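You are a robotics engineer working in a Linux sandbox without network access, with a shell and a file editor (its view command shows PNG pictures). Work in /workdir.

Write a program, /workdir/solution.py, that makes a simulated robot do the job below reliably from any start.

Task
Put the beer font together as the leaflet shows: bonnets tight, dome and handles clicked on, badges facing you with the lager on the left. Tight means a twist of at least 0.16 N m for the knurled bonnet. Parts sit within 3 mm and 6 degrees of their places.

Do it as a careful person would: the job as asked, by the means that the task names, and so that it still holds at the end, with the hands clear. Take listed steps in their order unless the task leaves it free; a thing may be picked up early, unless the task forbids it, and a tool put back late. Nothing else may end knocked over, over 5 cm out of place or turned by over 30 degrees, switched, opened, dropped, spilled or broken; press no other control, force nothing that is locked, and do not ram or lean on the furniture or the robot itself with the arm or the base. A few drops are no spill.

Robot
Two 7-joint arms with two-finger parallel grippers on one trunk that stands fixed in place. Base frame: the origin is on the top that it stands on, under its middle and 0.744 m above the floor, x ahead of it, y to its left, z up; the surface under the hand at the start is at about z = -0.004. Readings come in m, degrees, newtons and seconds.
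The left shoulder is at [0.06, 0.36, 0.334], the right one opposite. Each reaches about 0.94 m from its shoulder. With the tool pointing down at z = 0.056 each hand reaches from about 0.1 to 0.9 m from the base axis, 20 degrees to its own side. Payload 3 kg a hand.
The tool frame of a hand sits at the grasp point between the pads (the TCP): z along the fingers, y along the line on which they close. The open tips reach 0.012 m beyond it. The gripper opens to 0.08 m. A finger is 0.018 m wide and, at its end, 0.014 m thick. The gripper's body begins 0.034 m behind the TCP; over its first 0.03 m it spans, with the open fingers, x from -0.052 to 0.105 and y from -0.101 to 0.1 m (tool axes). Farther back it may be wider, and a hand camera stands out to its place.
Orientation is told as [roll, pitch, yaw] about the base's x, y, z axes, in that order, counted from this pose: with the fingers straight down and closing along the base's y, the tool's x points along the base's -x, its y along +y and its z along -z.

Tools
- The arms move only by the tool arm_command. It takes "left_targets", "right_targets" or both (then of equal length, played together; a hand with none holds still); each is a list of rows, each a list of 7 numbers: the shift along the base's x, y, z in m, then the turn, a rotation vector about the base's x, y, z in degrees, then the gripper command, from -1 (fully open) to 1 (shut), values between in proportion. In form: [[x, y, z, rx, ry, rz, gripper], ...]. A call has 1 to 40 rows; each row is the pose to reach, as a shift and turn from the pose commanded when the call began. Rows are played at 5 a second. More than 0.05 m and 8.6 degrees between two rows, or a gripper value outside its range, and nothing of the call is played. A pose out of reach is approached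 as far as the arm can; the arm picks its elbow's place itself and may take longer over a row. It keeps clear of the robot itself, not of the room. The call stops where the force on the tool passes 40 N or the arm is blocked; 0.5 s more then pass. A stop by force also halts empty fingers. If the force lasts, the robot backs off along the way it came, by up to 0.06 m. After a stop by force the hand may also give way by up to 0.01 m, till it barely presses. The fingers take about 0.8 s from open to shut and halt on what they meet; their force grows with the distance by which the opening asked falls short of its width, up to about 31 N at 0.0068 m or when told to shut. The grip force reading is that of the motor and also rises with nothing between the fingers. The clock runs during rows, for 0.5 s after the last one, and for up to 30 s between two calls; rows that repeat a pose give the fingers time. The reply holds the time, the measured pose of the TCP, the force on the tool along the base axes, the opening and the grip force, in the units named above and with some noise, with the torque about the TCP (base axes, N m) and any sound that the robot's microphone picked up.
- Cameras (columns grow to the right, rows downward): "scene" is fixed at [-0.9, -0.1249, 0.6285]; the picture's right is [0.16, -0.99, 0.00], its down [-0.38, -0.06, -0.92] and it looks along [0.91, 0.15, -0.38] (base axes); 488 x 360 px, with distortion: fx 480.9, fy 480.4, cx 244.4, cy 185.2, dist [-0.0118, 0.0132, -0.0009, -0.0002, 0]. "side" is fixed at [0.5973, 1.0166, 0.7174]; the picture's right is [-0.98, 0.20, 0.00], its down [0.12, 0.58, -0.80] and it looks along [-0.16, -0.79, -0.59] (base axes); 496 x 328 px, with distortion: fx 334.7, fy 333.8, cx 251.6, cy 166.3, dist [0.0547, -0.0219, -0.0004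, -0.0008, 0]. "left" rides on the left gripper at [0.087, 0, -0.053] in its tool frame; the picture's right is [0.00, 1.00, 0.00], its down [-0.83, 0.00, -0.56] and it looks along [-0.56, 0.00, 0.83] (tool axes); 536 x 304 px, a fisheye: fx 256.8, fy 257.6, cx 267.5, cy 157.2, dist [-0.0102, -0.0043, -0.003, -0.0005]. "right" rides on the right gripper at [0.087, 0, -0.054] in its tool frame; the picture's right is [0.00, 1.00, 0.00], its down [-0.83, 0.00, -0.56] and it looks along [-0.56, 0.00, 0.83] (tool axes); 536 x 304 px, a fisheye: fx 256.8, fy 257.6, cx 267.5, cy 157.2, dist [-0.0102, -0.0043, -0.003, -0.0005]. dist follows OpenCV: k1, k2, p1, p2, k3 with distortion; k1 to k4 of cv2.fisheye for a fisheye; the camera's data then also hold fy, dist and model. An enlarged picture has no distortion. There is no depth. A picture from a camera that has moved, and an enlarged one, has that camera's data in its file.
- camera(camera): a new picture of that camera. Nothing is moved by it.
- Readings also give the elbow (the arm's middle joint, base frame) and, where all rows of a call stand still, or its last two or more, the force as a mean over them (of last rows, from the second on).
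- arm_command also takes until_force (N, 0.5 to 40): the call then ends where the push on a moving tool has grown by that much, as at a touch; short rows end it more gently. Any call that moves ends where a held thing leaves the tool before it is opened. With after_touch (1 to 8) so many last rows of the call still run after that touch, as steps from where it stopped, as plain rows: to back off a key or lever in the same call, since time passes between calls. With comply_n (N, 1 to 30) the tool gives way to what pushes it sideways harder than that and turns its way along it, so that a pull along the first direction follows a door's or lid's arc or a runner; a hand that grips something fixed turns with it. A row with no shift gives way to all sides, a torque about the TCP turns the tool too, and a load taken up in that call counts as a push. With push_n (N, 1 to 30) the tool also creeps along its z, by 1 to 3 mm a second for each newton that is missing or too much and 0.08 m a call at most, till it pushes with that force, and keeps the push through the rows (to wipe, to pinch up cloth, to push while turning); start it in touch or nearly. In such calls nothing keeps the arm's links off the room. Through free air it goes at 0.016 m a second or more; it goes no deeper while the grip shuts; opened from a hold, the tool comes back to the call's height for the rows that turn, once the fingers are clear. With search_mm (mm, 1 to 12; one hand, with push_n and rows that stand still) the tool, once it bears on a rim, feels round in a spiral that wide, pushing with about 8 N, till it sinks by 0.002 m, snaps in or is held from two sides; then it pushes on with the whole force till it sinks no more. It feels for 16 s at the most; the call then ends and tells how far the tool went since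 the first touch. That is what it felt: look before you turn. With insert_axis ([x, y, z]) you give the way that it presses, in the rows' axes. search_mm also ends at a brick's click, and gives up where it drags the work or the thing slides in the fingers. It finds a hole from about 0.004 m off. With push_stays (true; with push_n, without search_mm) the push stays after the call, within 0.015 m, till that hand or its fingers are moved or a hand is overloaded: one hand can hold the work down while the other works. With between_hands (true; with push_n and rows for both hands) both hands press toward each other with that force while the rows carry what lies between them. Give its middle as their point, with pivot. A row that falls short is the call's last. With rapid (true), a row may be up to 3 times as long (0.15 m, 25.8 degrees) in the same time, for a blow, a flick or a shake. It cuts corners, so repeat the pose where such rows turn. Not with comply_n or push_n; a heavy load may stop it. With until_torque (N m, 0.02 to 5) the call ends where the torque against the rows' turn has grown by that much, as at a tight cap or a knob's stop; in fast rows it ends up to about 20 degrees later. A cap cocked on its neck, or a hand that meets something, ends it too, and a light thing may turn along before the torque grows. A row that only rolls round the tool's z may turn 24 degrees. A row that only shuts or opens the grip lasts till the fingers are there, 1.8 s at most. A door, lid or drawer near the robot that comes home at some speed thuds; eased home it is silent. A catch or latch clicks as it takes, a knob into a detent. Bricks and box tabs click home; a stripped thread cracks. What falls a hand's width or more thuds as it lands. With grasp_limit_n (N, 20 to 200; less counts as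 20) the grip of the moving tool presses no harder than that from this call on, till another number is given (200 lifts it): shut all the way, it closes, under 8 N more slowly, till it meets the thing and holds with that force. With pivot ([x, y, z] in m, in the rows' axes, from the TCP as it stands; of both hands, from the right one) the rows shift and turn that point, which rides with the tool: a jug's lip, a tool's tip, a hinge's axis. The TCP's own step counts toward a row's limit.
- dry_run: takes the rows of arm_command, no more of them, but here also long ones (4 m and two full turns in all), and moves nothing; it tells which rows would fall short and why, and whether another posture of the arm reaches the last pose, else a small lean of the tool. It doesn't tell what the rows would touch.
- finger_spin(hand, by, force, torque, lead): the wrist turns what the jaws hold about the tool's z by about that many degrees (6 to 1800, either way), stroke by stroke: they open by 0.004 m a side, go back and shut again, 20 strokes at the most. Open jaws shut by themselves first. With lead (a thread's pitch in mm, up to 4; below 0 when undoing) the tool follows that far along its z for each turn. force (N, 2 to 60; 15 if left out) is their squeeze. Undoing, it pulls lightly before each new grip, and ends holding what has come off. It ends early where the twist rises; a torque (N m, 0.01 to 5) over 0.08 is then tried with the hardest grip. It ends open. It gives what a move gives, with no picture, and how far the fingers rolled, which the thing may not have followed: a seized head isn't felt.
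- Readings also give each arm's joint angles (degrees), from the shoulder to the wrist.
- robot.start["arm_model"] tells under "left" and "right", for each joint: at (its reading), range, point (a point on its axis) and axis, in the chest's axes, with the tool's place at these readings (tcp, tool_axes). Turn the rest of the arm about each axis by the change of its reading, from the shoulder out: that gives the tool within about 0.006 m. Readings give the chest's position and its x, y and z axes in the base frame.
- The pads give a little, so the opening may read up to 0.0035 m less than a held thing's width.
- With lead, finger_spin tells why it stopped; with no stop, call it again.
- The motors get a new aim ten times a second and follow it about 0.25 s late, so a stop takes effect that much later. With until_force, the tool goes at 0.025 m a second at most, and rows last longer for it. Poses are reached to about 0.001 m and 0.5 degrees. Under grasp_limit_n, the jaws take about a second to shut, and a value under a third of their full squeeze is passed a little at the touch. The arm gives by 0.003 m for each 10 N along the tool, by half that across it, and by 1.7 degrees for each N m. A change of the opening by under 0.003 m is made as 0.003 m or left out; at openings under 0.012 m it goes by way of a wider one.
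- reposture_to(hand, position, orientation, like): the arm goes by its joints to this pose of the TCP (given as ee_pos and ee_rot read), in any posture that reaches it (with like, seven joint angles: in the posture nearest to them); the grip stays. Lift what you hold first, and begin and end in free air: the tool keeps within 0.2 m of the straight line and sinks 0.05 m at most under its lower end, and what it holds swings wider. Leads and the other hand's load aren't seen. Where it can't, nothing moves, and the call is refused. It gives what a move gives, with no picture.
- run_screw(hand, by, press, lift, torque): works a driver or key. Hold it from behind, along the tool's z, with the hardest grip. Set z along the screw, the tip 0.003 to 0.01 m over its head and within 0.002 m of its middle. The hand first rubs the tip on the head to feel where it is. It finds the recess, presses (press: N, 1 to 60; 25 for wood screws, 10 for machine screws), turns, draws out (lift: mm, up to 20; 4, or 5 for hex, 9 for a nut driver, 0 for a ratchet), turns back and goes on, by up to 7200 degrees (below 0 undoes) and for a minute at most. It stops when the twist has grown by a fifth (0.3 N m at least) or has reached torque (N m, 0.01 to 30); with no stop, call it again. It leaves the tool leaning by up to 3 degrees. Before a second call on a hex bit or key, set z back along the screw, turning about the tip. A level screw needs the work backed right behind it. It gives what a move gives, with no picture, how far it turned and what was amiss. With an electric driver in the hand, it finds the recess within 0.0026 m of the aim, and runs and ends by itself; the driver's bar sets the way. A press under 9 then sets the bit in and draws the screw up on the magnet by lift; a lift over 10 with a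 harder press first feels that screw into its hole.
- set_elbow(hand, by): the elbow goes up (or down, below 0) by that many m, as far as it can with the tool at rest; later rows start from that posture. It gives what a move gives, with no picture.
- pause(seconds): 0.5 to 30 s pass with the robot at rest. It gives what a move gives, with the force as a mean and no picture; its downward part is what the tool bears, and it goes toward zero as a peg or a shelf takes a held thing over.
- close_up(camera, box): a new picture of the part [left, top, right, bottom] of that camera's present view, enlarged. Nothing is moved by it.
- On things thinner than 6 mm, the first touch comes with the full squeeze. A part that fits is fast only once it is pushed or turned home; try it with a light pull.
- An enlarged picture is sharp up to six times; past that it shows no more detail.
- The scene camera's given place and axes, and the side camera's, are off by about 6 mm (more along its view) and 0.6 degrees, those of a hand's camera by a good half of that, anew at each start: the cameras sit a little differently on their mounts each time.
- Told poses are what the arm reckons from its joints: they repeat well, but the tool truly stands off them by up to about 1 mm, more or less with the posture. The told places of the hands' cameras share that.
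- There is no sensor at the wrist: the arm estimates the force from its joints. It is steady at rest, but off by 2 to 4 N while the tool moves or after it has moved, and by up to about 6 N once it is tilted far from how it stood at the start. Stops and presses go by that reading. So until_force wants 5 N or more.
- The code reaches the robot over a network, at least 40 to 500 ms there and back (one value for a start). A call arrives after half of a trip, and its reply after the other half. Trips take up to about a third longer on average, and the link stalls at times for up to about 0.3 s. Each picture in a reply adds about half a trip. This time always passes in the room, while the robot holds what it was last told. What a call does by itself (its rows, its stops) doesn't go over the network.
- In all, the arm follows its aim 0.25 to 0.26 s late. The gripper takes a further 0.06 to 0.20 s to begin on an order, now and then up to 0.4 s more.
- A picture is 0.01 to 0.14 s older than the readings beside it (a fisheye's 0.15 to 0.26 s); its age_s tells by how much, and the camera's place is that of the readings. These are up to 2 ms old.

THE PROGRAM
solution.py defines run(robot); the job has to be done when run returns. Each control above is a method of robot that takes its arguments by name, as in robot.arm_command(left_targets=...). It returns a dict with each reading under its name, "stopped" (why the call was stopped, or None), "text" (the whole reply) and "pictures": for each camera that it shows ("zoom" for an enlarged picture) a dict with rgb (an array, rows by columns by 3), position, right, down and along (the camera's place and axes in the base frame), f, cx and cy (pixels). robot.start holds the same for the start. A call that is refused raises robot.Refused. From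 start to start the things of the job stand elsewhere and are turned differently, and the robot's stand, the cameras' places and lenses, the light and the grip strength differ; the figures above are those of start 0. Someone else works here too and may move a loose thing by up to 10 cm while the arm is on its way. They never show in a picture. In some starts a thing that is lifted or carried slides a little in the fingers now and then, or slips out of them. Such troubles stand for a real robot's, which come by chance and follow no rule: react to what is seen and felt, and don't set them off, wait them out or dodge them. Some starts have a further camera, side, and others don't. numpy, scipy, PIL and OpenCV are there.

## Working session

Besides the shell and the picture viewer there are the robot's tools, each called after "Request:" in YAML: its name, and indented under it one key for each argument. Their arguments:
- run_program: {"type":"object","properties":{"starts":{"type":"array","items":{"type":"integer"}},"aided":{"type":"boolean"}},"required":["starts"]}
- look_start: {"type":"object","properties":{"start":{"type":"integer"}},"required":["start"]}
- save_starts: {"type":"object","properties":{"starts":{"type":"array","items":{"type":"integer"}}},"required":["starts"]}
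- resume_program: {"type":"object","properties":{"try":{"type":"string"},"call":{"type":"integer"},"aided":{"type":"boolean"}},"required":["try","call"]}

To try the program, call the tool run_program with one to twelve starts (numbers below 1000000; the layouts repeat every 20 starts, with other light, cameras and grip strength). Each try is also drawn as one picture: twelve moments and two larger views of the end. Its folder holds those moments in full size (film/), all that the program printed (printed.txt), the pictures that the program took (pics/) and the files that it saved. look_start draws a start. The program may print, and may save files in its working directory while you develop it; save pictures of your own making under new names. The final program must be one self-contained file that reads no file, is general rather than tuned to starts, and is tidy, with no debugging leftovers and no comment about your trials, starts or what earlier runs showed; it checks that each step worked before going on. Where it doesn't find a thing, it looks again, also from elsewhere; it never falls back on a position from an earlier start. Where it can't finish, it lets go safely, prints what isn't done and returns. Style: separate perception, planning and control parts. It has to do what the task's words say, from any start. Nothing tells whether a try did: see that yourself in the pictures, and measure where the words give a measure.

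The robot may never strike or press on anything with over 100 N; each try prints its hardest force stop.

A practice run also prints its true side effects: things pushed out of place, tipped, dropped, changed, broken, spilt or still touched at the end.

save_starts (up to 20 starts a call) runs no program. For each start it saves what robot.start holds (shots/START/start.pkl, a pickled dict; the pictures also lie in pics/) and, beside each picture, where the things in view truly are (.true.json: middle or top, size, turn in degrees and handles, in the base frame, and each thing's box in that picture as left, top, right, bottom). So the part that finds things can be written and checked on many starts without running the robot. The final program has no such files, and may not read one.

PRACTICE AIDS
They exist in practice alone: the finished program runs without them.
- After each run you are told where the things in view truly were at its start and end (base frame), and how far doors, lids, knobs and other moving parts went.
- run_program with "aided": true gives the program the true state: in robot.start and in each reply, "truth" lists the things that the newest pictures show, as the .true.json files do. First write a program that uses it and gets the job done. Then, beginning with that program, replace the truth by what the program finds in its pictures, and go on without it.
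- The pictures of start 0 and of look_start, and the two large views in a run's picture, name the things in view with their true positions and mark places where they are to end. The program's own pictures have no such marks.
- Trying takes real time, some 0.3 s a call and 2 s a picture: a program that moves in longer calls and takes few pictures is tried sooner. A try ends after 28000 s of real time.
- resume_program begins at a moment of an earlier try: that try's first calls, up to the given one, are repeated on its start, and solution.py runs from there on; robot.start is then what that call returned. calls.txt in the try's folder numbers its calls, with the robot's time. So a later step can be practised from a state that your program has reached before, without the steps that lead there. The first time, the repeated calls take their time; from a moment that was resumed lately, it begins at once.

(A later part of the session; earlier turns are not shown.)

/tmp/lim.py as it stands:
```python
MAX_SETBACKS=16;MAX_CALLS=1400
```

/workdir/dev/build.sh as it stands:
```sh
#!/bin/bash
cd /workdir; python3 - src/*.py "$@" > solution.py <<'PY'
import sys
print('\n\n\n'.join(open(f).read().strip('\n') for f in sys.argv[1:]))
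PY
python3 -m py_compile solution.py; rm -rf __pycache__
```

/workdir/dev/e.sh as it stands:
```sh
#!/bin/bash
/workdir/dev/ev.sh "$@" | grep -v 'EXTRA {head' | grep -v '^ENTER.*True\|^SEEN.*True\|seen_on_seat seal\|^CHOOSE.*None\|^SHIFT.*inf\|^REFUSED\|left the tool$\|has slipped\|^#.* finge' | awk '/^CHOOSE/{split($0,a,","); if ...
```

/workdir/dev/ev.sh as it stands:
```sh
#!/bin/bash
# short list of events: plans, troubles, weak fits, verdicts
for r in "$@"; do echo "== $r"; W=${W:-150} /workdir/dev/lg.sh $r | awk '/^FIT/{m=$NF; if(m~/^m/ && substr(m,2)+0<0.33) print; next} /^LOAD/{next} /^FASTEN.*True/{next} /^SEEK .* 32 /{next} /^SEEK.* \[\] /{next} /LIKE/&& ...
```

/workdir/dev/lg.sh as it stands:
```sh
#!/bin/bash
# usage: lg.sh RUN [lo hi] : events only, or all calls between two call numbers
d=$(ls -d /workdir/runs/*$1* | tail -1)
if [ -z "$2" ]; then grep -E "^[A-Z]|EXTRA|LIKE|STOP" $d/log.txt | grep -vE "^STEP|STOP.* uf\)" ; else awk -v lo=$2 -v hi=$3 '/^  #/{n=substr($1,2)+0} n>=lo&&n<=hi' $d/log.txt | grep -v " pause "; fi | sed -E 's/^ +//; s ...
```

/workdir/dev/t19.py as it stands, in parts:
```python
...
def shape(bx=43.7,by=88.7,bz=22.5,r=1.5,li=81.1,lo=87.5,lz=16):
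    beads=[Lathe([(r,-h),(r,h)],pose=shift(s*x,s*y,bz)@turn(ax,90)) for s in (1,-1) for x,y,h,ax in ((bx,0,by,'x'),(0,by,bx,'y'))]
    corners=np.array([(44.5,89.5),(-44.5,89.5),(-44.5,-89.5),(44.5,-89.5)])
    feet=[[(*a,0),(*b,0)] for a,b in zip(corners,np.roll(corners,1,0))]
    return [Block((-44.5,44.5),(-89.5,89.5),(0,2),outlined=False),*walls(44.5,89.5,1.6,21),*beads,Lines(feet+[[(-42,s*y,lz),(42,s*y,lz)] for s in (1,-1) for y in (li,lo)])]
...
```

Request:
run_program:
  starts: [122,125,128,129,130,131,152,133]

```text
start 122: the program ran to its end; ended at 1408 s after 720 calls; force stops 1, the hardest at 40 N; side effects: none; picture: runs/055_start122/film.png
truly, at the start (base frame, m): steel drip tray middle [0.254, 0.193, 0.006], turned 29.0 degrees; black drip grid middle [0.077, -0.166, 0.004], turned -147.0 degrees; red seat seal middle [0.249, -0.138, -0.002], turned -51.0 degrees; white piston middle [0.494, -0.423, 0.02], turned -18.0 degrees; yellow lager badge middle [0.332, -0.225, 0.035], turned -97.0 degrees; red seat seal middle [0.151, -0.051, -0.002], turned 80.0 degrees; white piston middle [0.38, -0.462, 0.02], turned -117.0 degrees; green cider badge middle [0.319, -0.331, 0.035], turned -97.0 degrees; knurled bonnet middle [0.407, 0.155, 0.002], turned 32.0 degrees; black tap handle middle [0.381, -0.204, 0.017], turned 97.0 degrees; knurled bonnet middle [0.416, 0.246, 0.002], turned 171.0 degrees; black tap handle middle [0.458, -0.262, 0.011], turned -56.0 degrees; copper dome cap middle [0.395, 0.364, 0.009], turned -143.0 degrees; font leaflet middle [0.623, 0.321, 0.125], turned -98.0 degrees
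truly, at the end (base frame, m): steel drip tray middle [0.307, -0.005, 0.013], turned -97.0 degrees; black drip grid middle [0.307, -0.004, 0.029], turned -97.0 degrees; red seat seal middle [0.331, -0.074, 0.198], turned 65.0 degrees; white piston middle [0.347, 0.058, 0.23], turned 76.0 degrees; yellow lager badge middle [0.427, 0.049, 0.252], turned -96.0 degrees; white piston middle [0.331, -0.074, 0.23], turned -48.0 degrees; green cider badge middle [0.411, -0.084, 0.252], turned -97.0 degrees; knurled bonnet middle [0.331, -0.074, 0.219], turned -28.0 degrees; black tap handle middle [0.331, -0.074, 0.277], turned -35.0 degrees; knurled bonnet middle [0.347, 0.059, 0.219], turned 67.0 degrees; black tap handle middle [0.347, 0.059, 0.277], turned -167.0 degrees; copper dome cap middle [0.419, -0.017, 0.253], turned 92.0 degrees
drip tray: the drip tray does not go in
drip tray: done
drip grid: done
left seal: done
left piston: done
left bonnet: done
right seal: done
right piston: done
right bonnet: done
dome: done
lager badge: done
cider badge: done
left handle: done
right handle: the handle is not where it was
right handle: done
The font is put together.

start 125: the program ran to its end; ended at 1219 s after 659 calls; force stops 0; side effects: none; picture: runs/055_start125/film.png
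truly, at the start (base frame, m): steel drip tray middle [0.244, 0.148, 0.005], turned -85.0 degrees; black drip grid middle [0.229, -0.409, 0.003], turned 143.0 degrees; red seat seal middle [0.391, 0.085, -0.002], turned -41.0 degrees; white piston middle [0.33, -0.285, 0.001], turned 100.0 degrees; yellow lager badge middle [0.394, -0.336, 0.033], turned -84.0 degrees; red seat seal middle [0.194, -0.057, -0.002], turned -9.0 degrees; white piston middle [0.277, -0.282, 0.001], turned -26.0 degrees; green cider badge middle [0.405, -0.436, 0.033], turned -84.0 degrees; knurled bonnet middle [0.553, -0.029, 0.001], turned -158.0 degrees; black tap handle middle [0.549, -0.291, 0.005], turned -16.0 degrees; knurled bonnet middle [0.384, 0.176, 0.001], turned 132.0 degrees; black tap handle middle [0.566, -0.374, 0.005], turned 26.0 degrees; copper dome cap middle [0.37, 0.272, 0.007], turned 86.0 degrees; font leaflet middle [0.585, 0.237, 0.124], turned -89.0 degrees
truly, at the end (base frame, m): steel drip tray middle [0.32, -0.123, 0.011], turned 96.0 degrees; black drip grid middle [0.321, -0.123, 0.027], turned -83.0 degrees; red seat seal middle [0.357, -0.182, 0.185], turned -77.0 degrees; white piston middle [0.343, -0.058, 0.214], turned -141.0 degrees; yellow lager badge middle [0.418, -0.05, 0.234], turned -84.0 degrees; red seat seal middle [0.343, -0.058, 0.185], turned -43.0 degrees; white piston middle [0.356, -0.181, 0.214], turned 162.0 degrees; green cider badge middle [0.432, -0.174, 0.234], turned -84.0 degrees; knurled bonnet middle [0.357, -0.182, 0.204], turned -168.0 degrees; black tap handle middle [0.356, -0.181, 0.257], turned -82.0 degrees; knurled bonnet middle [0.343, -0.058, 0.204], turned 134.0 degrees; black tap handle middle [0.343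, -0.058, 0.257], turned 114.0 degrees; copper dome cap middle [0.424, -0.111, 0.235], turned 113.0 degrees
drip tray: done
drip grid: done
left seal: done
left piston: done
left bonnet: done
right seal: the seal is not where it was
right seal: done
right piston: the fingers meet something
right piston: done
right bonnet: done
dome: done
lager badge: done
cider badge: done
left handle: done
right handle: done
The font is put together.

start 128: the program ran to its end; ended at 1544 s after 720 calls; force stops 0; side effects: none; picture: runs/055_start128/film.png
truly, at the start (base frame, m): steel drip tray middle [0.143, 0.115, 0.009], turned -13.0 degrees; black drip grid middle [0.214, -0.406, 0.007], turned -164.0 degrees; red seat seal middle [0.244, -0.087, 0.002], turned -150.0 degrees; white piston middle [0.527, -0.195, 0.021], turned 54.0 degrees; yellow lager badge middle [0.395, -0.289, 0.034], turned -84.0 degrees; red seat seal middle [0.116, -0.065, 0.002], turned -79.0 degrees; white piston middle [0.584, -0.353, 0.021], turned 52.0 degrees; green cider badge middle [0.405, -0.382, 0.034], turned -84.0 degrees; knurled bonnet middle [0.282, 0.113, 0.005], turned 166.0 degrees; black tap handle middle [0.507, -0.145, 0.008], turned 105.0 degrees; knurled bonnet middle [0.426, 0.201, 0.005], turned -112.0 degrees; black tap handle middle [0.54, -0.246, 0.008], turned 22.0 degrees; copper dome cap middle [0.316, 0.273, 0.011], turned 99.0 degrees; font leaflet middle [0.591, 0.333, 0.125], turned -84.0 degrees
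truly, at the end (base frame, m): steel drip tray middle [0.323, -0.072, 0.014], turned 96.0 degrees; black drip grid middle [0.323, -0.072, 0.028], turned 97.0 degrees; red seat seal middle [0.344, -0.011, 0.176], turned 176.0 degrees; white piston middle [0.357, -0.127, 0.203], turned -91.0 degrees; yellow lager badge middle [0.414, -0.003, 0.222], turned -84.0 degrees; white piston middle [0.344, -0.011, 0.203], turned 160.0 degrees; green cider badge middle [0.426, -0.119, 0.222], turned -84.0 degrees; knurled bonnet middle [0.344, -0.011, 0.194], turned 84.0 degrees; black tap handle middle [0.357, -0.127, 0.243], turned -7.0 degrees; knurled bonnet middle [0.357, -0.127, 0.194], turned -14.0 degrees; black tap handle middle [0.344, -0.011, 0.243], turned 148.0 degrees; copper dome cap middle [0.42, -0.062, 0.223], turned 5.0 degrees
drip tray: done
drip grid: the left arm has no room
drip grid: done
left seal: done
left piston: done
left bonnet: done
right seal: done
right piston: done
right bonnet: done
dome: done
lager badge: done
cider badge: done
left handle: done
right handle: done
The font is put together.

start 129: the program ran to its end; ended at 1200 s after 623 calls; force stops 0; side effects: none; picture: runs/055_start129/film.png
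truly, at the start (base frame, m): steel drip tray middle [0.086, 0.193, 0.006], turned -3.0 degrees; black drip grid middle [0.111, -0.199, 0.004], turned 139.0 degrees; red seat seal middle [0.148, -0.035, -0.001], turned 24.0 degrees; white piston middle [0.517, -0.125, 0.018], turned 33.0 degrees; yellow lager badge middle [0.356, -0.247, 0.031], turned -86.0 degrees; red seat seal middle [0.179, 0.02, -0.001], turned 49.0 degrees; white piston middle [0.329, -0.527, 0.018], turned -123.0 degrees; green cider badge middle [0.363, -0.341, 0.031], turned -86.0 degrees; knurled bonnet middle [0.521, 0.076, 0.002], turned 95.0 degrees; black tap handle middle [0.494, -0.197, 0.006], turned -81.0 degrees; knurled bonnet middle [0.397, 0.176, 0.002], turned -92.0 degrees; black tap handle middle [0.423, -0.261, 0.038], turned -86.0 degrees; copper dome cap middle [0.295, 0.166, 0.008], turned -128.0 degrees; pillar candle middle [0.937, -0.053, 0.171], turned 94.0 degrees; font leaflet middle [0.565, 0.367, 0.118], turned -87.0 degrees
truly, at the end (base frame, m): steel drip tray middle [0.291, -0.028, 0.012], turned -87.0 degrees; black drip grid middle [0.291, -0.028, 0.026], turned -87.0 degrees; white piston middle [0.316, 0.032, 0.202], turned -113.0 degrees; yellow lager badge middle [0.386, 0.037, 0.22], turned -87.0 degrees; white piston middle [0.323, -0.084, 0.201], turned -52.0 degrees; green cider badge middle [0.394, -0.079, 0.22], turned -86.0 degrees; knurled bonnet middle [0.324, -0.084, 0.192], turned -8.0 degrees; black tap handle middle [0.323, -0.084, 0.242], turned -155.0 degrees; knurled bonnet middle [0.315, 0.032, 0.192], turned -7.0 degrees; black tap handle middle [0.316, 0.032, 0.242], turned 117.0 degrees; copper dome cap middle [0.39, -0.021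, 0.221], turned 115.0 degrees
drip tray: done
drip grid: done
left seal: done
left piston: done
left bonnet: done
right seal: done
right piston: done
right bonnet: done
dome: done
lager badge: done
cider badge: done
left handle: done
right handle: done
The font is put together.

start 130: the program ran to its end; ended at 1311 s after 711 calls; force stops 0; side effects: none; picture: runs/055_start130/film.png
truly, at the start (base frame, m): steel drip tray middle [0.099, 0.172, 0.01], turned -13.0 degrees; black drip grid middle [0.218, -0.286, 0.008], turned -90.0 degrees; red seat seal middle [0.321, 0.148, 0.003], turned -73.0 degrees; white piston middle [0.577, -0.146, 0.024], turned 44.0 degrees; yellow lager badge middle [0.371, -0.199, 0.039], turned -87.0 degrees; red seat seal middle [0.235, 0.016, 0.003], turned -92.0 degrees; white piston middle [0.345, -0.036, 0.012], turned -5.0 degrees; green cider badge middle [0.377, -0.304, 0.039], turned -87.0 degrees; knurled bonnet middle [0.479, 0.156, 0.006], turned 179.0 degrees; black tap handle middle [0.382, -0.089, 0.016], turned 133.0 degrees; knurled bonnet middle [0.404, 0.264, 0.006], turned -17.0 degrees; black tap handle middle [0.46, -0.111, 0.01], turned -104.0 degrees; copper dome cap middle [0.237, 0.375, 0.013], turned 12.0 degrees; font leaflet middle [0.609, 0.307, 0.125], turned -86.0 degrees
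truly, at the end (base frame, m): steel drip tray middle [0.309, 0.016, 0.017], turned 93.0 degrees; black drip grid middle [0.31, 0.016, 0.033], turned 93.0 degrees; red seat seal middle [0.344, -0.048, 0.199], turned 36.0 degrees; white piston middle [0.337, 0.083, 0.23], turned 38.0 degrees; yellow lager badge middle [0.416, 0.086, 0.251], turned -87.0 degrees; red seat seal middle [0.337, 0.082, 0.199], turned -92.0 degrees; white piston middle [0.344, -0.048, 0.23], turned 11.0 degrees; green cider badge middle [0.424, -0.044, 0.251], turned -87.0 degrees; knurled bonnet middle [0.344, -0.048, 0.219], turned -70.0 degrees; black tap handle middle [0.344, -0.048, 0.275], turned -164.0 degrees; knurled bonnet middle [0.337, 0.082, 0.219], turned 136.0 degrees; black tap handle middle [0.337, 0.083, 0.276], turned -151.0 degrees; copper dome cap middle [0.42, 0.022, 0.252], turned 95.0 degrees
drip tray: done
drip grid: done
left seal: done
left piston: done
left bonnet: done
right seal: done
right piston: done
right bonnet: done
dome: done
lager badge: done
cider badge: done
left handle: done
right handle: done
The font is put together.

start 131: the program ran to its end; ended at 1388 s after 695 calls; force stops 0; side effects: none; picture: runs/055_start131/film.png
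truly, at the start (base frame, m): steel drip tray middle [0.322, 0.383, 0.006], turned 15.0 degrees; black drip grid middle [0.122, 0.023, 0.004], turned -89.0 degrees; red seat seal middle [0.238, 0.218, -0.002], turned -157.0 degrees; white piston middle [0.237, -0.044, 0.018], turned -176.0 degrees; yellow lager badge middle [0.345, -0.121, 0.032], turned -96.0 degrees; red seat seal middle [0.553, 0.021, -0.002], turned 151.0 degrees; white piston middle [0.228, -0.218, 0.018], turned 27.0 degrees; green cider badge middle [0.336, -0.218, 0.032], turned -96.0 degrees; knurled bonnet middle [0.463, 0.284, 0.001], turned 175.0 degrees; black tap handle middle [0.483, -0.161, 0.005], turned 54.0 degrees; knurled bonnet middle [0.461, 0.42, 0.001], turned 83.0 degrees; black tap handle middle [0.453, -0.206, 0.005], turned 146.0 degrees; copper dome cap middle [0.371, 0.535, 0.008], turned 153.0 degrees; pillar candle middle [0.952, -0.03, 0.168], turned 84.0 degrees; pillar candle middle [0.939, -0.159, 0.156], turned 84.0 degrees; font leaflet middle [0.623, 0.357, 0.12], turned -98.0 degrees
truly, at the end (base frame, m): steel drip tray middle [0.318, 0.103, 0.012], turned -96.0 degrees; black drip grid middle [0.318, 0.103, 0.026], turned 84.0 degrees; red seat seal middle [0.353, 0.162, 0.181], turned -156.0 degrees; white piston middle [0.353, 0.161, 0.21], turned 29.0 degrees; yellow lager badge middle [0.427, 0.155, 0.23], turned -96.0 degrees; red seat seal middle [0.341, 0.04, 0.181], turned 44.0 degrees; white piston middle [0.341, 0.04, 0.21], turned -140.0 degrees; green cider badge middle [0.414, 0.033, 0.23], turned -95.0 degrees; knurled bonnet middle [0.341, 0.041, 0.2], turned 55.0 degrees; black tap handle middle [0.353, 0.161, 0.252], turned -121.0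 degrees; knurled bonnet middle [0.353, 0.162, 0.2], turned -11.0 degrees; black tap handle middle [0.341, 0.04, 0.252], turned 104.0 degrees; copper dome cap middle [0.42, 0.094, 0.231], turned 177.0 degrees
drip tray: done
drip grid: done
left seal: done
left piston: done
left bonnet: done
right seal: done
right piston: done
right bonnet: done
dome: done
lager badge: done
cider badge: done
left handle: the fingers meet something
left handle: stopped in row 1 (right hand): the held thing left the tool; the commanded pose is now the measured one
left handle: done
right handle: the handle is not where it was
right handle: done
The font is put together.

start 152: the program ran to its end; ended at 1335 s after 727 calls; force stops 0; side effects: none; picture: runs/055_start152/film.png
truly, at the start (base frame, m): steel drip tray middle [0.215, 0.345, 0.005], turned 111.0 degrees; black drip grid middle [0.136, -0.182, 0.003], turned -75.0 degrees; red seat seal middle [0.35, 0.235, -0.003], turned 35.0 degrees; white piston middle [0.24, -0.322, 0.019], turned -102.0 degrees; yellow lager badge middle [0.302, -0.206, 0.035], turned -94.0 degrees; red seat seal middle [0.324, 0.19, -0.003], turned 62.0 degrees; white piston middle [0.579, -0.129, 0.019], turned 27.0 degrees; green cider badge middle [0.295, -0.314, 0.035], turned -94.0 degrees; knurled bonnet middle [0.403, 0.2, 0.0], turned 125.0 degrees; black tap handle middle [0.492, -0.109, 0.005], turned -165.0 degrees; knurled bonnet middle [0.413, 0.283, 0.0], turned 27.0 degrees; black tap handle middle [0.461, -0.269, 0.005], turned -106.0 degrees; copper dome cap middle [0.139, 0.053, 0.007], turned -138.0 degrees; font leaflet middle [0.583, 0.352, 0.115], turned -89.0 degrees
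truly, at the end (base frame, m): steel drip tray middle [0.264, 0.012, 0.012], turned -93.0 degrees; black drip grid middle [0.265, 0.013, 0.028], turned 87.0 degrees; red seat seal middle [0.292, -0.056, 0.199], turned -108.0 degrees; white piston middle [0.292, -0.057, 0.231], turned 154.0 degrees; yellow lager badge middle [0.382, 0.072, 0.252], turned -94.0 degrees; red seat seal middle [0.301, 0.077, 0.199], turned 37.0 degrees; white piston middle [0.301, 0.077, 0.231], turned -69.0 degrees; green cider badge middle [0.374, -0.062, 0.252], turned -93.0 degrees; knurled bonnet middle [0.293, -0.057, 0.22], turned 52.0 degrees; black tap handle middle [0.292, -0.057, 0.277], turned -11.0 degrees; knurled bonnet middle [0.301, 0.077, 0.22], turned -97.0 degrees; black tap handle middle [0.301, 0.077, 0.277], turned 143.0 degrees; copper dome cap middle [0.378, 0.005, 0.253], turned 130.0 degrees
drip tray: done
drip grid: done
left seal: the seal is not where it was
left seal: done
left piston: done
left bonnet: done
right seal: done
right piston: done
right bonnet: stopped in row 4 (left hand): the held thing left the tool; the commanded pose is now the measured one
right bonnet: done
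dome: done
lager badge: done
cider badge: done
left handle: stopped in row 4 (right hand): the held thing left the tool; the commanded pose is now the measured one
left handle: done
right handle: done
The font is put together.

start 133: the program ran to its end; ended at 1276 s after 662 calls; force stops 0; side effects: none; picture: runs/055_start133/film.png
truly, at the start (base frame, m): steel drip tray middle [0.218, 0.549, 0.002], turned 53.0 degrees; black drip grid middle [0.161, -0.026, 0.0], turned 116.0 degrees; red seat seal middle [0.153, 0.163, -0.005], turned 39.0 degrees; white piston middle [0.263, -0.112, 0.015], turned 108.0 degrees; yellow lager badge middle [0.349, -0.046, 0.029], turned -84.0 degrees; red seat seal middle [0.224, 0.339, -0.005], turned -134.0 degrees; white piston middle [0.519, -0.157, 0.015], turned -158.0 degrees; green cider badge middle [0.36, -0.144, 0.029], turned -84.0 degrees; knurled bonnet middle [0.462, 0.22, -0.002], turned 35.0 degrees; black tap handle middle [0.42, 0.061, 0.002], turned 99.0 degrees; knurled bonnet middle [0.289, 0.364, -0.002], turned 151.0 degrees; black tap handle middle [0.515, -0.072, 0.002], turned -162.0 degrees; copper dome cap middle [0.379, 0.46, 0.004], turned -65.0 degrees; font leaflet middle [0.551, 0.513, 0.116], turned -84.0 degrees
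truly, at the end (base frame, m): steel drip tray middle [0.274, 0.168, 0.008], turned -83.0 degrees; black drip grid middle [0.274, 0.168, 0.023], turned -83.0 degrees; red seat seal middle [0.296, 0.232, 0.178], turned -126.0 degrees; white piston middle [0.31, 0.11, 0.207], turned 95.0 degrees; yellow lager badge middle [0.37, 0.24, 0.227], turned -84.0 degrees; red seat seal middle [0.311, 0.111, 0.178], turned 138.0 degrees; white piston middle [0.297, 0.231, 0.207], turned 128.0 degrees; green cider badge middle [0.385, 0.119, 0.227], turned -84.0 degrees; knurled bonnet middle [0.311, 0.11, 0.197], turned 60.0 degrees; black tap handle middle [0.31, 0.11, 0.25], turned 45.0 degrees; knurled bonnet middle [0.297, 0.232, 0.197], turned 162.0 degrees; black tap handle middle [0.297, 0.231, 0.25], turned -38.0 degrees; copper dome cap middle [0.378, 0.179, 0.228], turned -108.0 degrees
drip tray: done
drip grid: stopped in row 4 (right hand): the held thing left the tool; the commanded pose is now the measured one
drip grid: done
left seal: done
left piston: done
left bonnet: done
right seal: done
right piston: done
right bonnet: done
dome: done
lager badge: done
cider badge: done
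left handle: done
right handle: done
The font is put together.
```

```bash
cd /workdir; dev/build.sh; cp solution.py dev/good_055.py; rm -rf dev/src_055; cp -r src dev/src_055; for s in 122 125 128 129 130 131 152 133; do grep "ENTER.*piston" runs/055_start$s/log.txt | awk '{printf "%s %s; ", $2,$4}'; dev/e.sh 055_start$s | grep -v "ENTER.*piston\|bonnet False\|bonnet (False\|MEND bonnet\|^SHIFT\|^READ True\|it sank\|^CHOOSE" | cut -c1-170 | head -14; done
```

```text
left True; right False; right True; == 055_start122
#101 l 3x[0,0,0] push_n=8 search_mm=4 insert_axis=[0,0,-1] [254.5,-67.2,25] F [5.3,5.5,7] w 3.0 32.1  EXTRA {the left tool went since the f
ENTER drip tray False [0.18 -1.17 26.59] 
#110 l 3x[0,0,0] push_n=8 search_mm=4 insert_axis=[0,0,-1] [252.6,-66,24.5] F [0.6,-2.3,4] w 3.0 31.5  EXTRA {the left tool went since the 
ENTER drip tray False [-0.19 1.6 26.48] 
 drip tray does not go in
#214 l 3x[0,0,0] push_n=8 search_mm=2.5 insert_axis=[0,0,-1] [306.4,-5.9,36] F [-0.5,1,2.5] w 16.6 32.0  STOP row 3 (left hand): the force o
FIT44 inspect bonnet g0.34>0.37 m0.30
#590 l 3x[0,0,0] push_n=10 search_mm=4 insert_axis=[0,0,-1] [411.5,-81.4,276.1] F [0,2.4,7.1] w 8.5 31.6  EXTRA {the left tool went since the
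FIT72 inspect handle g0.24>0.30 m0.02
 handle is not where it was
SEEK handle 8 [(0.62,[368,-230,18],0.05)]
left True; right False; right True; == 055_start125
#103 l 3x[0,0,0] push_n=8 search_mm=4 insert_axis=[0,0,-1] [276.7,-127.2,18.4] F [-2.3,-2.7,4.3] w 2.9 35.1  EXTRA {the left tool went since th
ENTER drip tray False [-0.01 1.03 28.9] 
FIT11 seen_on_seat grid g0.17>0.30 m0.30
FIT27 inspect seal g0.24>0.38 m-0.02
 seal is not where it was
SEEK seal 8 [(0.81,[348,48,-0],1.0)]
 fingers meet something
left False; left False; left False; left True; right False; right True; == 055_start128
FIT10 seen_on_seat grid g0.01>0.17 m0.17
SEEN drip grid None
MEND grid left 1.12 1.49
FIT12 seen_on_seat grid g0.02>0.10 m0.10
SEEN drip grid None
 left arm has no room
FIT20 seen_on_seat grid g0.20>0.30 m0.30
#320 r 3x[0,0,0] push_n=10 search_mm=4 insert_axis=[0,0,-1] [346.8,-7.5,230.8] F [-4.8,-7.8,10] w 10.4 26.8  EXTRA {the right tool went since
#636 r 3x[0,0,0] push_n=10 search_mm=4 insert_axis=[0,0,-1] [423.1,-121.5,241.7] F [12.6,-4,4.9] w 7.7 27.5  EXTRA {the right tool went since
left True; right False; right True; == 055_start129
#177 l 3x[0,0,0] push_n=8 search_mm=2.5 insert_axis=[0,0,-1] [288.7,-30.5,35] F [-0.6,-1.1,7.8] w 13.8 41.1  EXTRA {the left tool went since 
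FIT13 seen_on_seat grid g0.14>0.24 m0.24
left False; left True; right False; right True; == 055_start130
#177 l 3x[0,0,0] push_n=8 search_mm=2.5 insert_axis=[0,0,-1] [306,15.4,41.3] F [-5.1,1.6,9.3] w 15.8 43.1  EXTRA {the left tool went since th
left False; left True; right False; right True; == 055_start131
SEEN right seal (False,[0.84,-0.15,4.54],)
MEND seal left 0.0 0.90
#552 l 3x[0,0,0] push_n=10 search_mm=4 insert_axis=[0,0,-1] [413.6,33.4,248.7] F [-1.1,-1.2,6.8] w 7.8 38.2  EXTRA {the left tool went since th
 fingers meet something
#590 r 4x[3.6,2.3,39.8] [493.2,-169.4,48.3] F [0.9,-0.5,0.5] w 0.0 26.2  STOP row 1 (right hand): the held thing left the tool; the commanded pose is 
SETBACK stopped in row 1 (right hand): the held thing left the tool; the commanded pose is now the measured one
SEEK handle 8 [(0.67,[490,-166,5],0.06)]
FIT67 inspect handle g0.02>0.15 m0.18
 handle is not where it was
SEEK handle 8 [(0.62,[469,-235,5],0.06)]
left False; left True; right True; == 055_start152
FIT13 seen_on_seat grid g0.17>0.30 m0.30
FIT14 inspect seal g-0.01>-0.01 m-0.01
 seal is not where it was
SEEK seal 8 [(0.82,[367,148,-2],1.0)]
SEEN left seal (False,[-0.2,-0.1,4.18],)
MEND seal right 0.0 0.95
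#454 l 4x[0.5,-0.1,35] [402.3,200,43.2] F [-0.4,-2.6,-0.4] w 0.0 28.4  STOP row 4 (left hand): the held thing left the tool; the commanded pose is
SETBACK stopped in row 4 (left hand): the held thing left the tool; the commanded pose is now the measured one
SEEK bonnet 8 [(0.48,[396,198,1],1.0)]
#639 r 4x[-0.2,0,35] [453.2,-267,42.7] F [-0.7,-1,0.1] w 0.0 28.2  STOP row 4 (right hand): the held thing left the tool; the commanded pose i
SETBACK stopped in row 4 (right hand): the held thing left the tool; the commanded pose is now the measured one
SEEK handle 8 [(0.58,[456,-269,5],0.06)]
left True; right True; == 055_start133
#126 r 4x[0.4,0.1,35] [165.1,-24.4,45.1] F [1.7,-0.5,0.2] w 0.0 33.6  STOP row 4 (right hand): the held thing left the tool; the commanded pose is n
SETBACK stopped in row 4 (right hand): the held thing left the tool; the commanded pose is now the measured one
SEEK grid 8 [(0.51,[161,-26,-0],1.0)]
```

```bash
cd /workdir; W=150 dev/lg.sh 055_start122 88 112 | grep -v "repos\|^LOAD"; echo; W=150 dev/lg.sh 055_start128 150 200 | grep -v "repos\|^LOAD" | head -40; python3 -c "
import cv2,numpy as np
rows=[]
for d,ks in (('055_start128',(10,12)),('055_start128',(9,20)),('055_start122',(3,4,5))):
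    ims=[cv2.imread(f'runs/{d}/f{k}.jpg') for k in ks]
    r=np.hstack([cv2.copyMakeBorder(i,0,300-i.shape[0],0,0,0) for i in ims]);rows.append(r)
W=max(r.shape[1] for r in rows)
im=np.vstack([cv2.copyMakeBorder(r,0,0,0,W-r.shape[1],0) for r in rows]);k=min(1,1800/W)
cv2.imwrite('v/a.jpg',cv2.resize(im,None,fx=k,fy=k,interpolation=cv2.INTER_AREA))"
```

```text
#92 l 5x[39.2,-4.4,-29.6] uf=12 [252.5,-65.8,47.7] F [1.2,1.2,-2.0] w 3.0 32.2  
FIT3 font_near font [0.35 -0.2 -0.39] [-0. -0. 0.] s1.000 g0.34>0.39 
FIT4 check_load tray [0.24 0.01 0.25] [0.22 -0.18 0.32] s0.999 g0.40>0.47 m0.49
#98 l 1x[-0.1,-0.4,-11.9] uf=12 [252.3,-65.5,36.4] F [1.8,0.2,-2.1] w 3.0 31.6  
#99 l 1x[0.5,-0.9,-4.6] uf=12 [253.0,-67.0,31.2] F [1.3,-0.4,-1.3] w 3.0 32.4  
#100 l 10x[0.0,0.0,-20.9] uf=7 [252.5,-66.7,25.3] F [0.7,-0.6,-1.7] w 3.0 32.1  STOP row 5 (left uf) 
#101 l 3x[0.0,0.0,0.0] push_n=8 search_mm=4 insert_axis=[0,0,-1] [254.5,-67.2,25.0] F [5.3,5.5,7.0] w 3.0 32.1  EXTRA {'the left tool went since the f
#102 l 7x[0.0,0.0,-14.2] uf=7 [253.0,-66.9,25.2] F [0.8,3.4,-2.2] w 3.0 32.6  STOP row 3 (left uf) 
#103 l 5x[-0.2,0.5,26.6] [252.4,-67.2,51.5] F [0.3,-0.5,-2.2] w 3.0 31.8  
ENTER drip tray False [0.18 -1.17 26.59] 
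FIT5 check_load tray [-0.32 0.3 0.58] [0.03 -0.75 -0.05] s1.004 g0.32>0.46 m0.48
#107 l 2x[-0.4,-0.1,-16.2] uf=12 [252.0,-67.1,35.3] F [1.1,-0.3,-1.8] w 3.0 32.1  
#108 l 1x[0.4,0.6,-3.7] uf=12 [252.3,-66.3,31.3] F [1.6,-0.9,-1.3] w 3.0 31.8  
#109 l 10x[0.0,0.0,-20.9] uf=7 [252.0,-67.0,25.1] F [0.7,-0.8,-2.3] w 3.0 32.0  STOP row 5 (left uf) 
#110 l 3x[0.0,0.0,0.0] push_n=8 search_mm=4 insert_axis=[0,0,-1] [252.6,-66.0,24.5] F [0.6,-2.3,4.0] w 3.0 31.5  EXTRA {'the left tool went since the 
#111 l 7x[0.0,0.0,-13.9] uf=7 [252.6,-65.8,24.8] F [-0.5,-1.0,-1.0] w 3.0 32.4  STOP row 2 (left uf) 
#112 l 5x[-0.2,-0.7,26.8] [252.8,-65.0,51.2] F [2.6,0.2,-2.7] w 3.0 32.0  
ENTER drip tray False [-0.19 1.6 26.48] 
SETBACK the drip tray does not go in

#150 r 1x[0.7,0.6,-4.0] uf=12 [319.0,-73.7,53.3] F [-2.8,-1.7,0.9] w 13.9 27.0  
#151 r 11x[0.0,0.0,-23.5] uf=7 [318.5,-73.3,41.2] F [-2.3,-1.5,2.1] w 13.8 27.0  STOP row 8 (right uf) 
ENTER drip grid True [0.49 0.58 0.12] 
#152 r 2x[-0.2,-0.4,1.0] [318.6,-73.5,42.2] F [-2.0,-1.6,1.3] w 13.8 26.8  
FASTEN drip grid True
#153 r 3x[0.0,0.0,0.0] [318.3,-74.2,42.0] F [-1.9,-2.1,2.2] w 29.8 0.0  
#154 r 4x[-23.7,-11.1,23.2] uf=12 [294.4,-85.3,65.0] F [-2.6,-1.3,0.3] w 29.8 0.1  
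#158 r 6x[-39.8,-4.3,30.0] uf=12 [254.0,-89.7,95.5] F [-2.9,-0.4,1.2] w 29.8 0.0  
FIT10 seen_on_seat grid [1.82 -0.66 -2.72] [-1.11 5. -1.04] s1.000 g0.01>0.17 m0.17
SEEN drip grid None
MEND grid left 1.12 1.4959640920454615
#162 l 3x[0.0,0.0,0.0] [145.6,848.0,467.8] F [0.0,-0.3,-0.7] w 28.8 0.1  
#172 l 6x[23.1,2.3,-44.6] uf=12 [302.4,-74.8,70.3] F [1.5,-0.5,-2.3] w 28.8 0.1  
FIT11 font_near font [0.25 -0.03 -0.02] [0.01 0.02 -0.02] s1.000 g0.69>0.73 
FIT12 seen_on_seat grid [0.77 0.02 -3.25] [-0.13 5.08 0.21] s1.000 g0.02>0.10 m0.10
SEEN drip grid None
#176 l 8x[16.8,1.8,-31.8] uf=7 [319.1,-73.4,40.3] F [-1.1,2.4,1.9] w 29.0 0.4  
#177 l 3x[0.0,0.0,0.0] grasp_limit_n=200 [319.4,-73.5,40.4] F [0.5,0.5,2.6] w 13.9 27.1  
#178 l 4x[0.0,0.0,35.0] [319.2,-72.5,73.4] F [-0.3,0.1,-2.7] w 13.9 26.8  
#179 l 5x[-18.7,-2.0,35.3] [300.8,-74.4,109.3] F [-0.4,0.2,-3.0] w 13.9 27.0  
FIT13 check_load grid [0.41 -0.1 1.48] [0.03 5.14 -0.29] s1.026 g0.05>0.56 m0.48
SETBACK the left arm has no room
FIT14 check_load grid [0.49 -0.01 -0.23] [0. 0.17 -0.01] s1.024 g-0.01>0.59 m0.48
#188 l 4x[-0.1,-0.7,-39.7] uf=12 [613.5,-28.9,49.0] F [0.3,0.5,0.5] w 13.9 26.9  
FIT15 check_load grid [0.35 -0.04 -0.58] [0.04 -0.14 0.06] s1.020 g-0.00>0.58 m0.51
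#192 l 19x[0.0,0.0,-36.8] uf=7 [613.4,-28.6,16.6] F [0.4,2.1,1.9] w 13.9 26.6  STOP row 19 (left uf) 
#193 l 3x[0.0,0.0,0.0] [613.4,-28.7,16.6] F [0.5,2.1,1.4] w 29.0 0.0  
#194 l 4x[11.7,6.6,32.3] uf=12 [624.4,-22.2,48.2] F [1.5,0.5,1.1] w 29.0 0.1  
#195 l 4x[0.0,0.0,40.0] uf=12 [624.5,-22.5,88.7] F [0.8,0.1,0.9] w 29.0 0.0  
CHOOSE @195 drip grid ('left','tilt',28,1.12,0.72,0.029) 2s
#196 l 3x[0.0,0.0,0.0] [624.5,-22.5,88.6] F [1.0,0.0,0.9] w 29.0 0.1  
```

View /workdir/v/a.jpg

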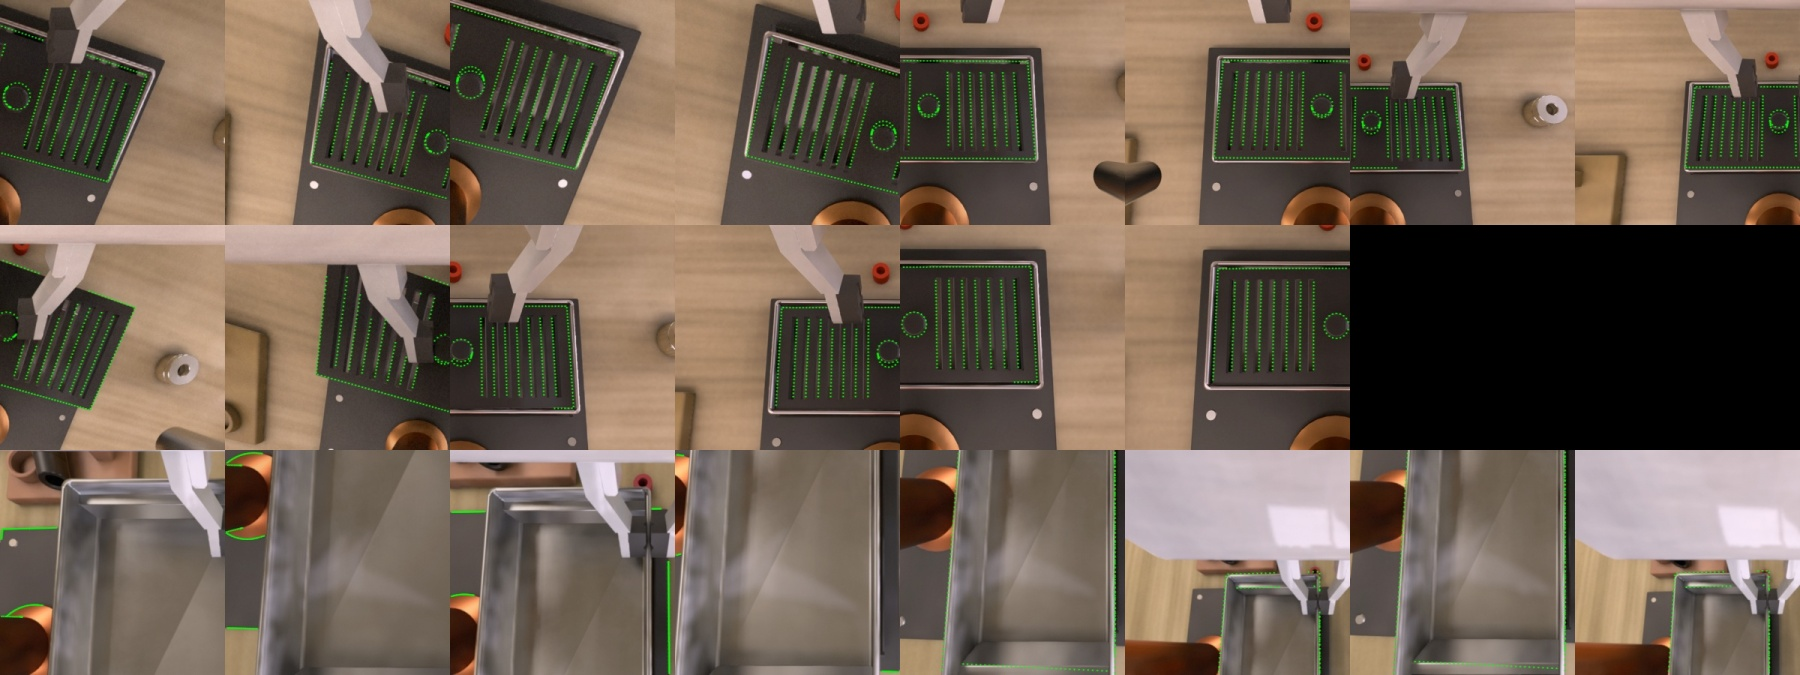

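```bash
cd /workdir; dev/build.sh /tmp/lim.py dev/dbg.py
```

```text
(no output)
```

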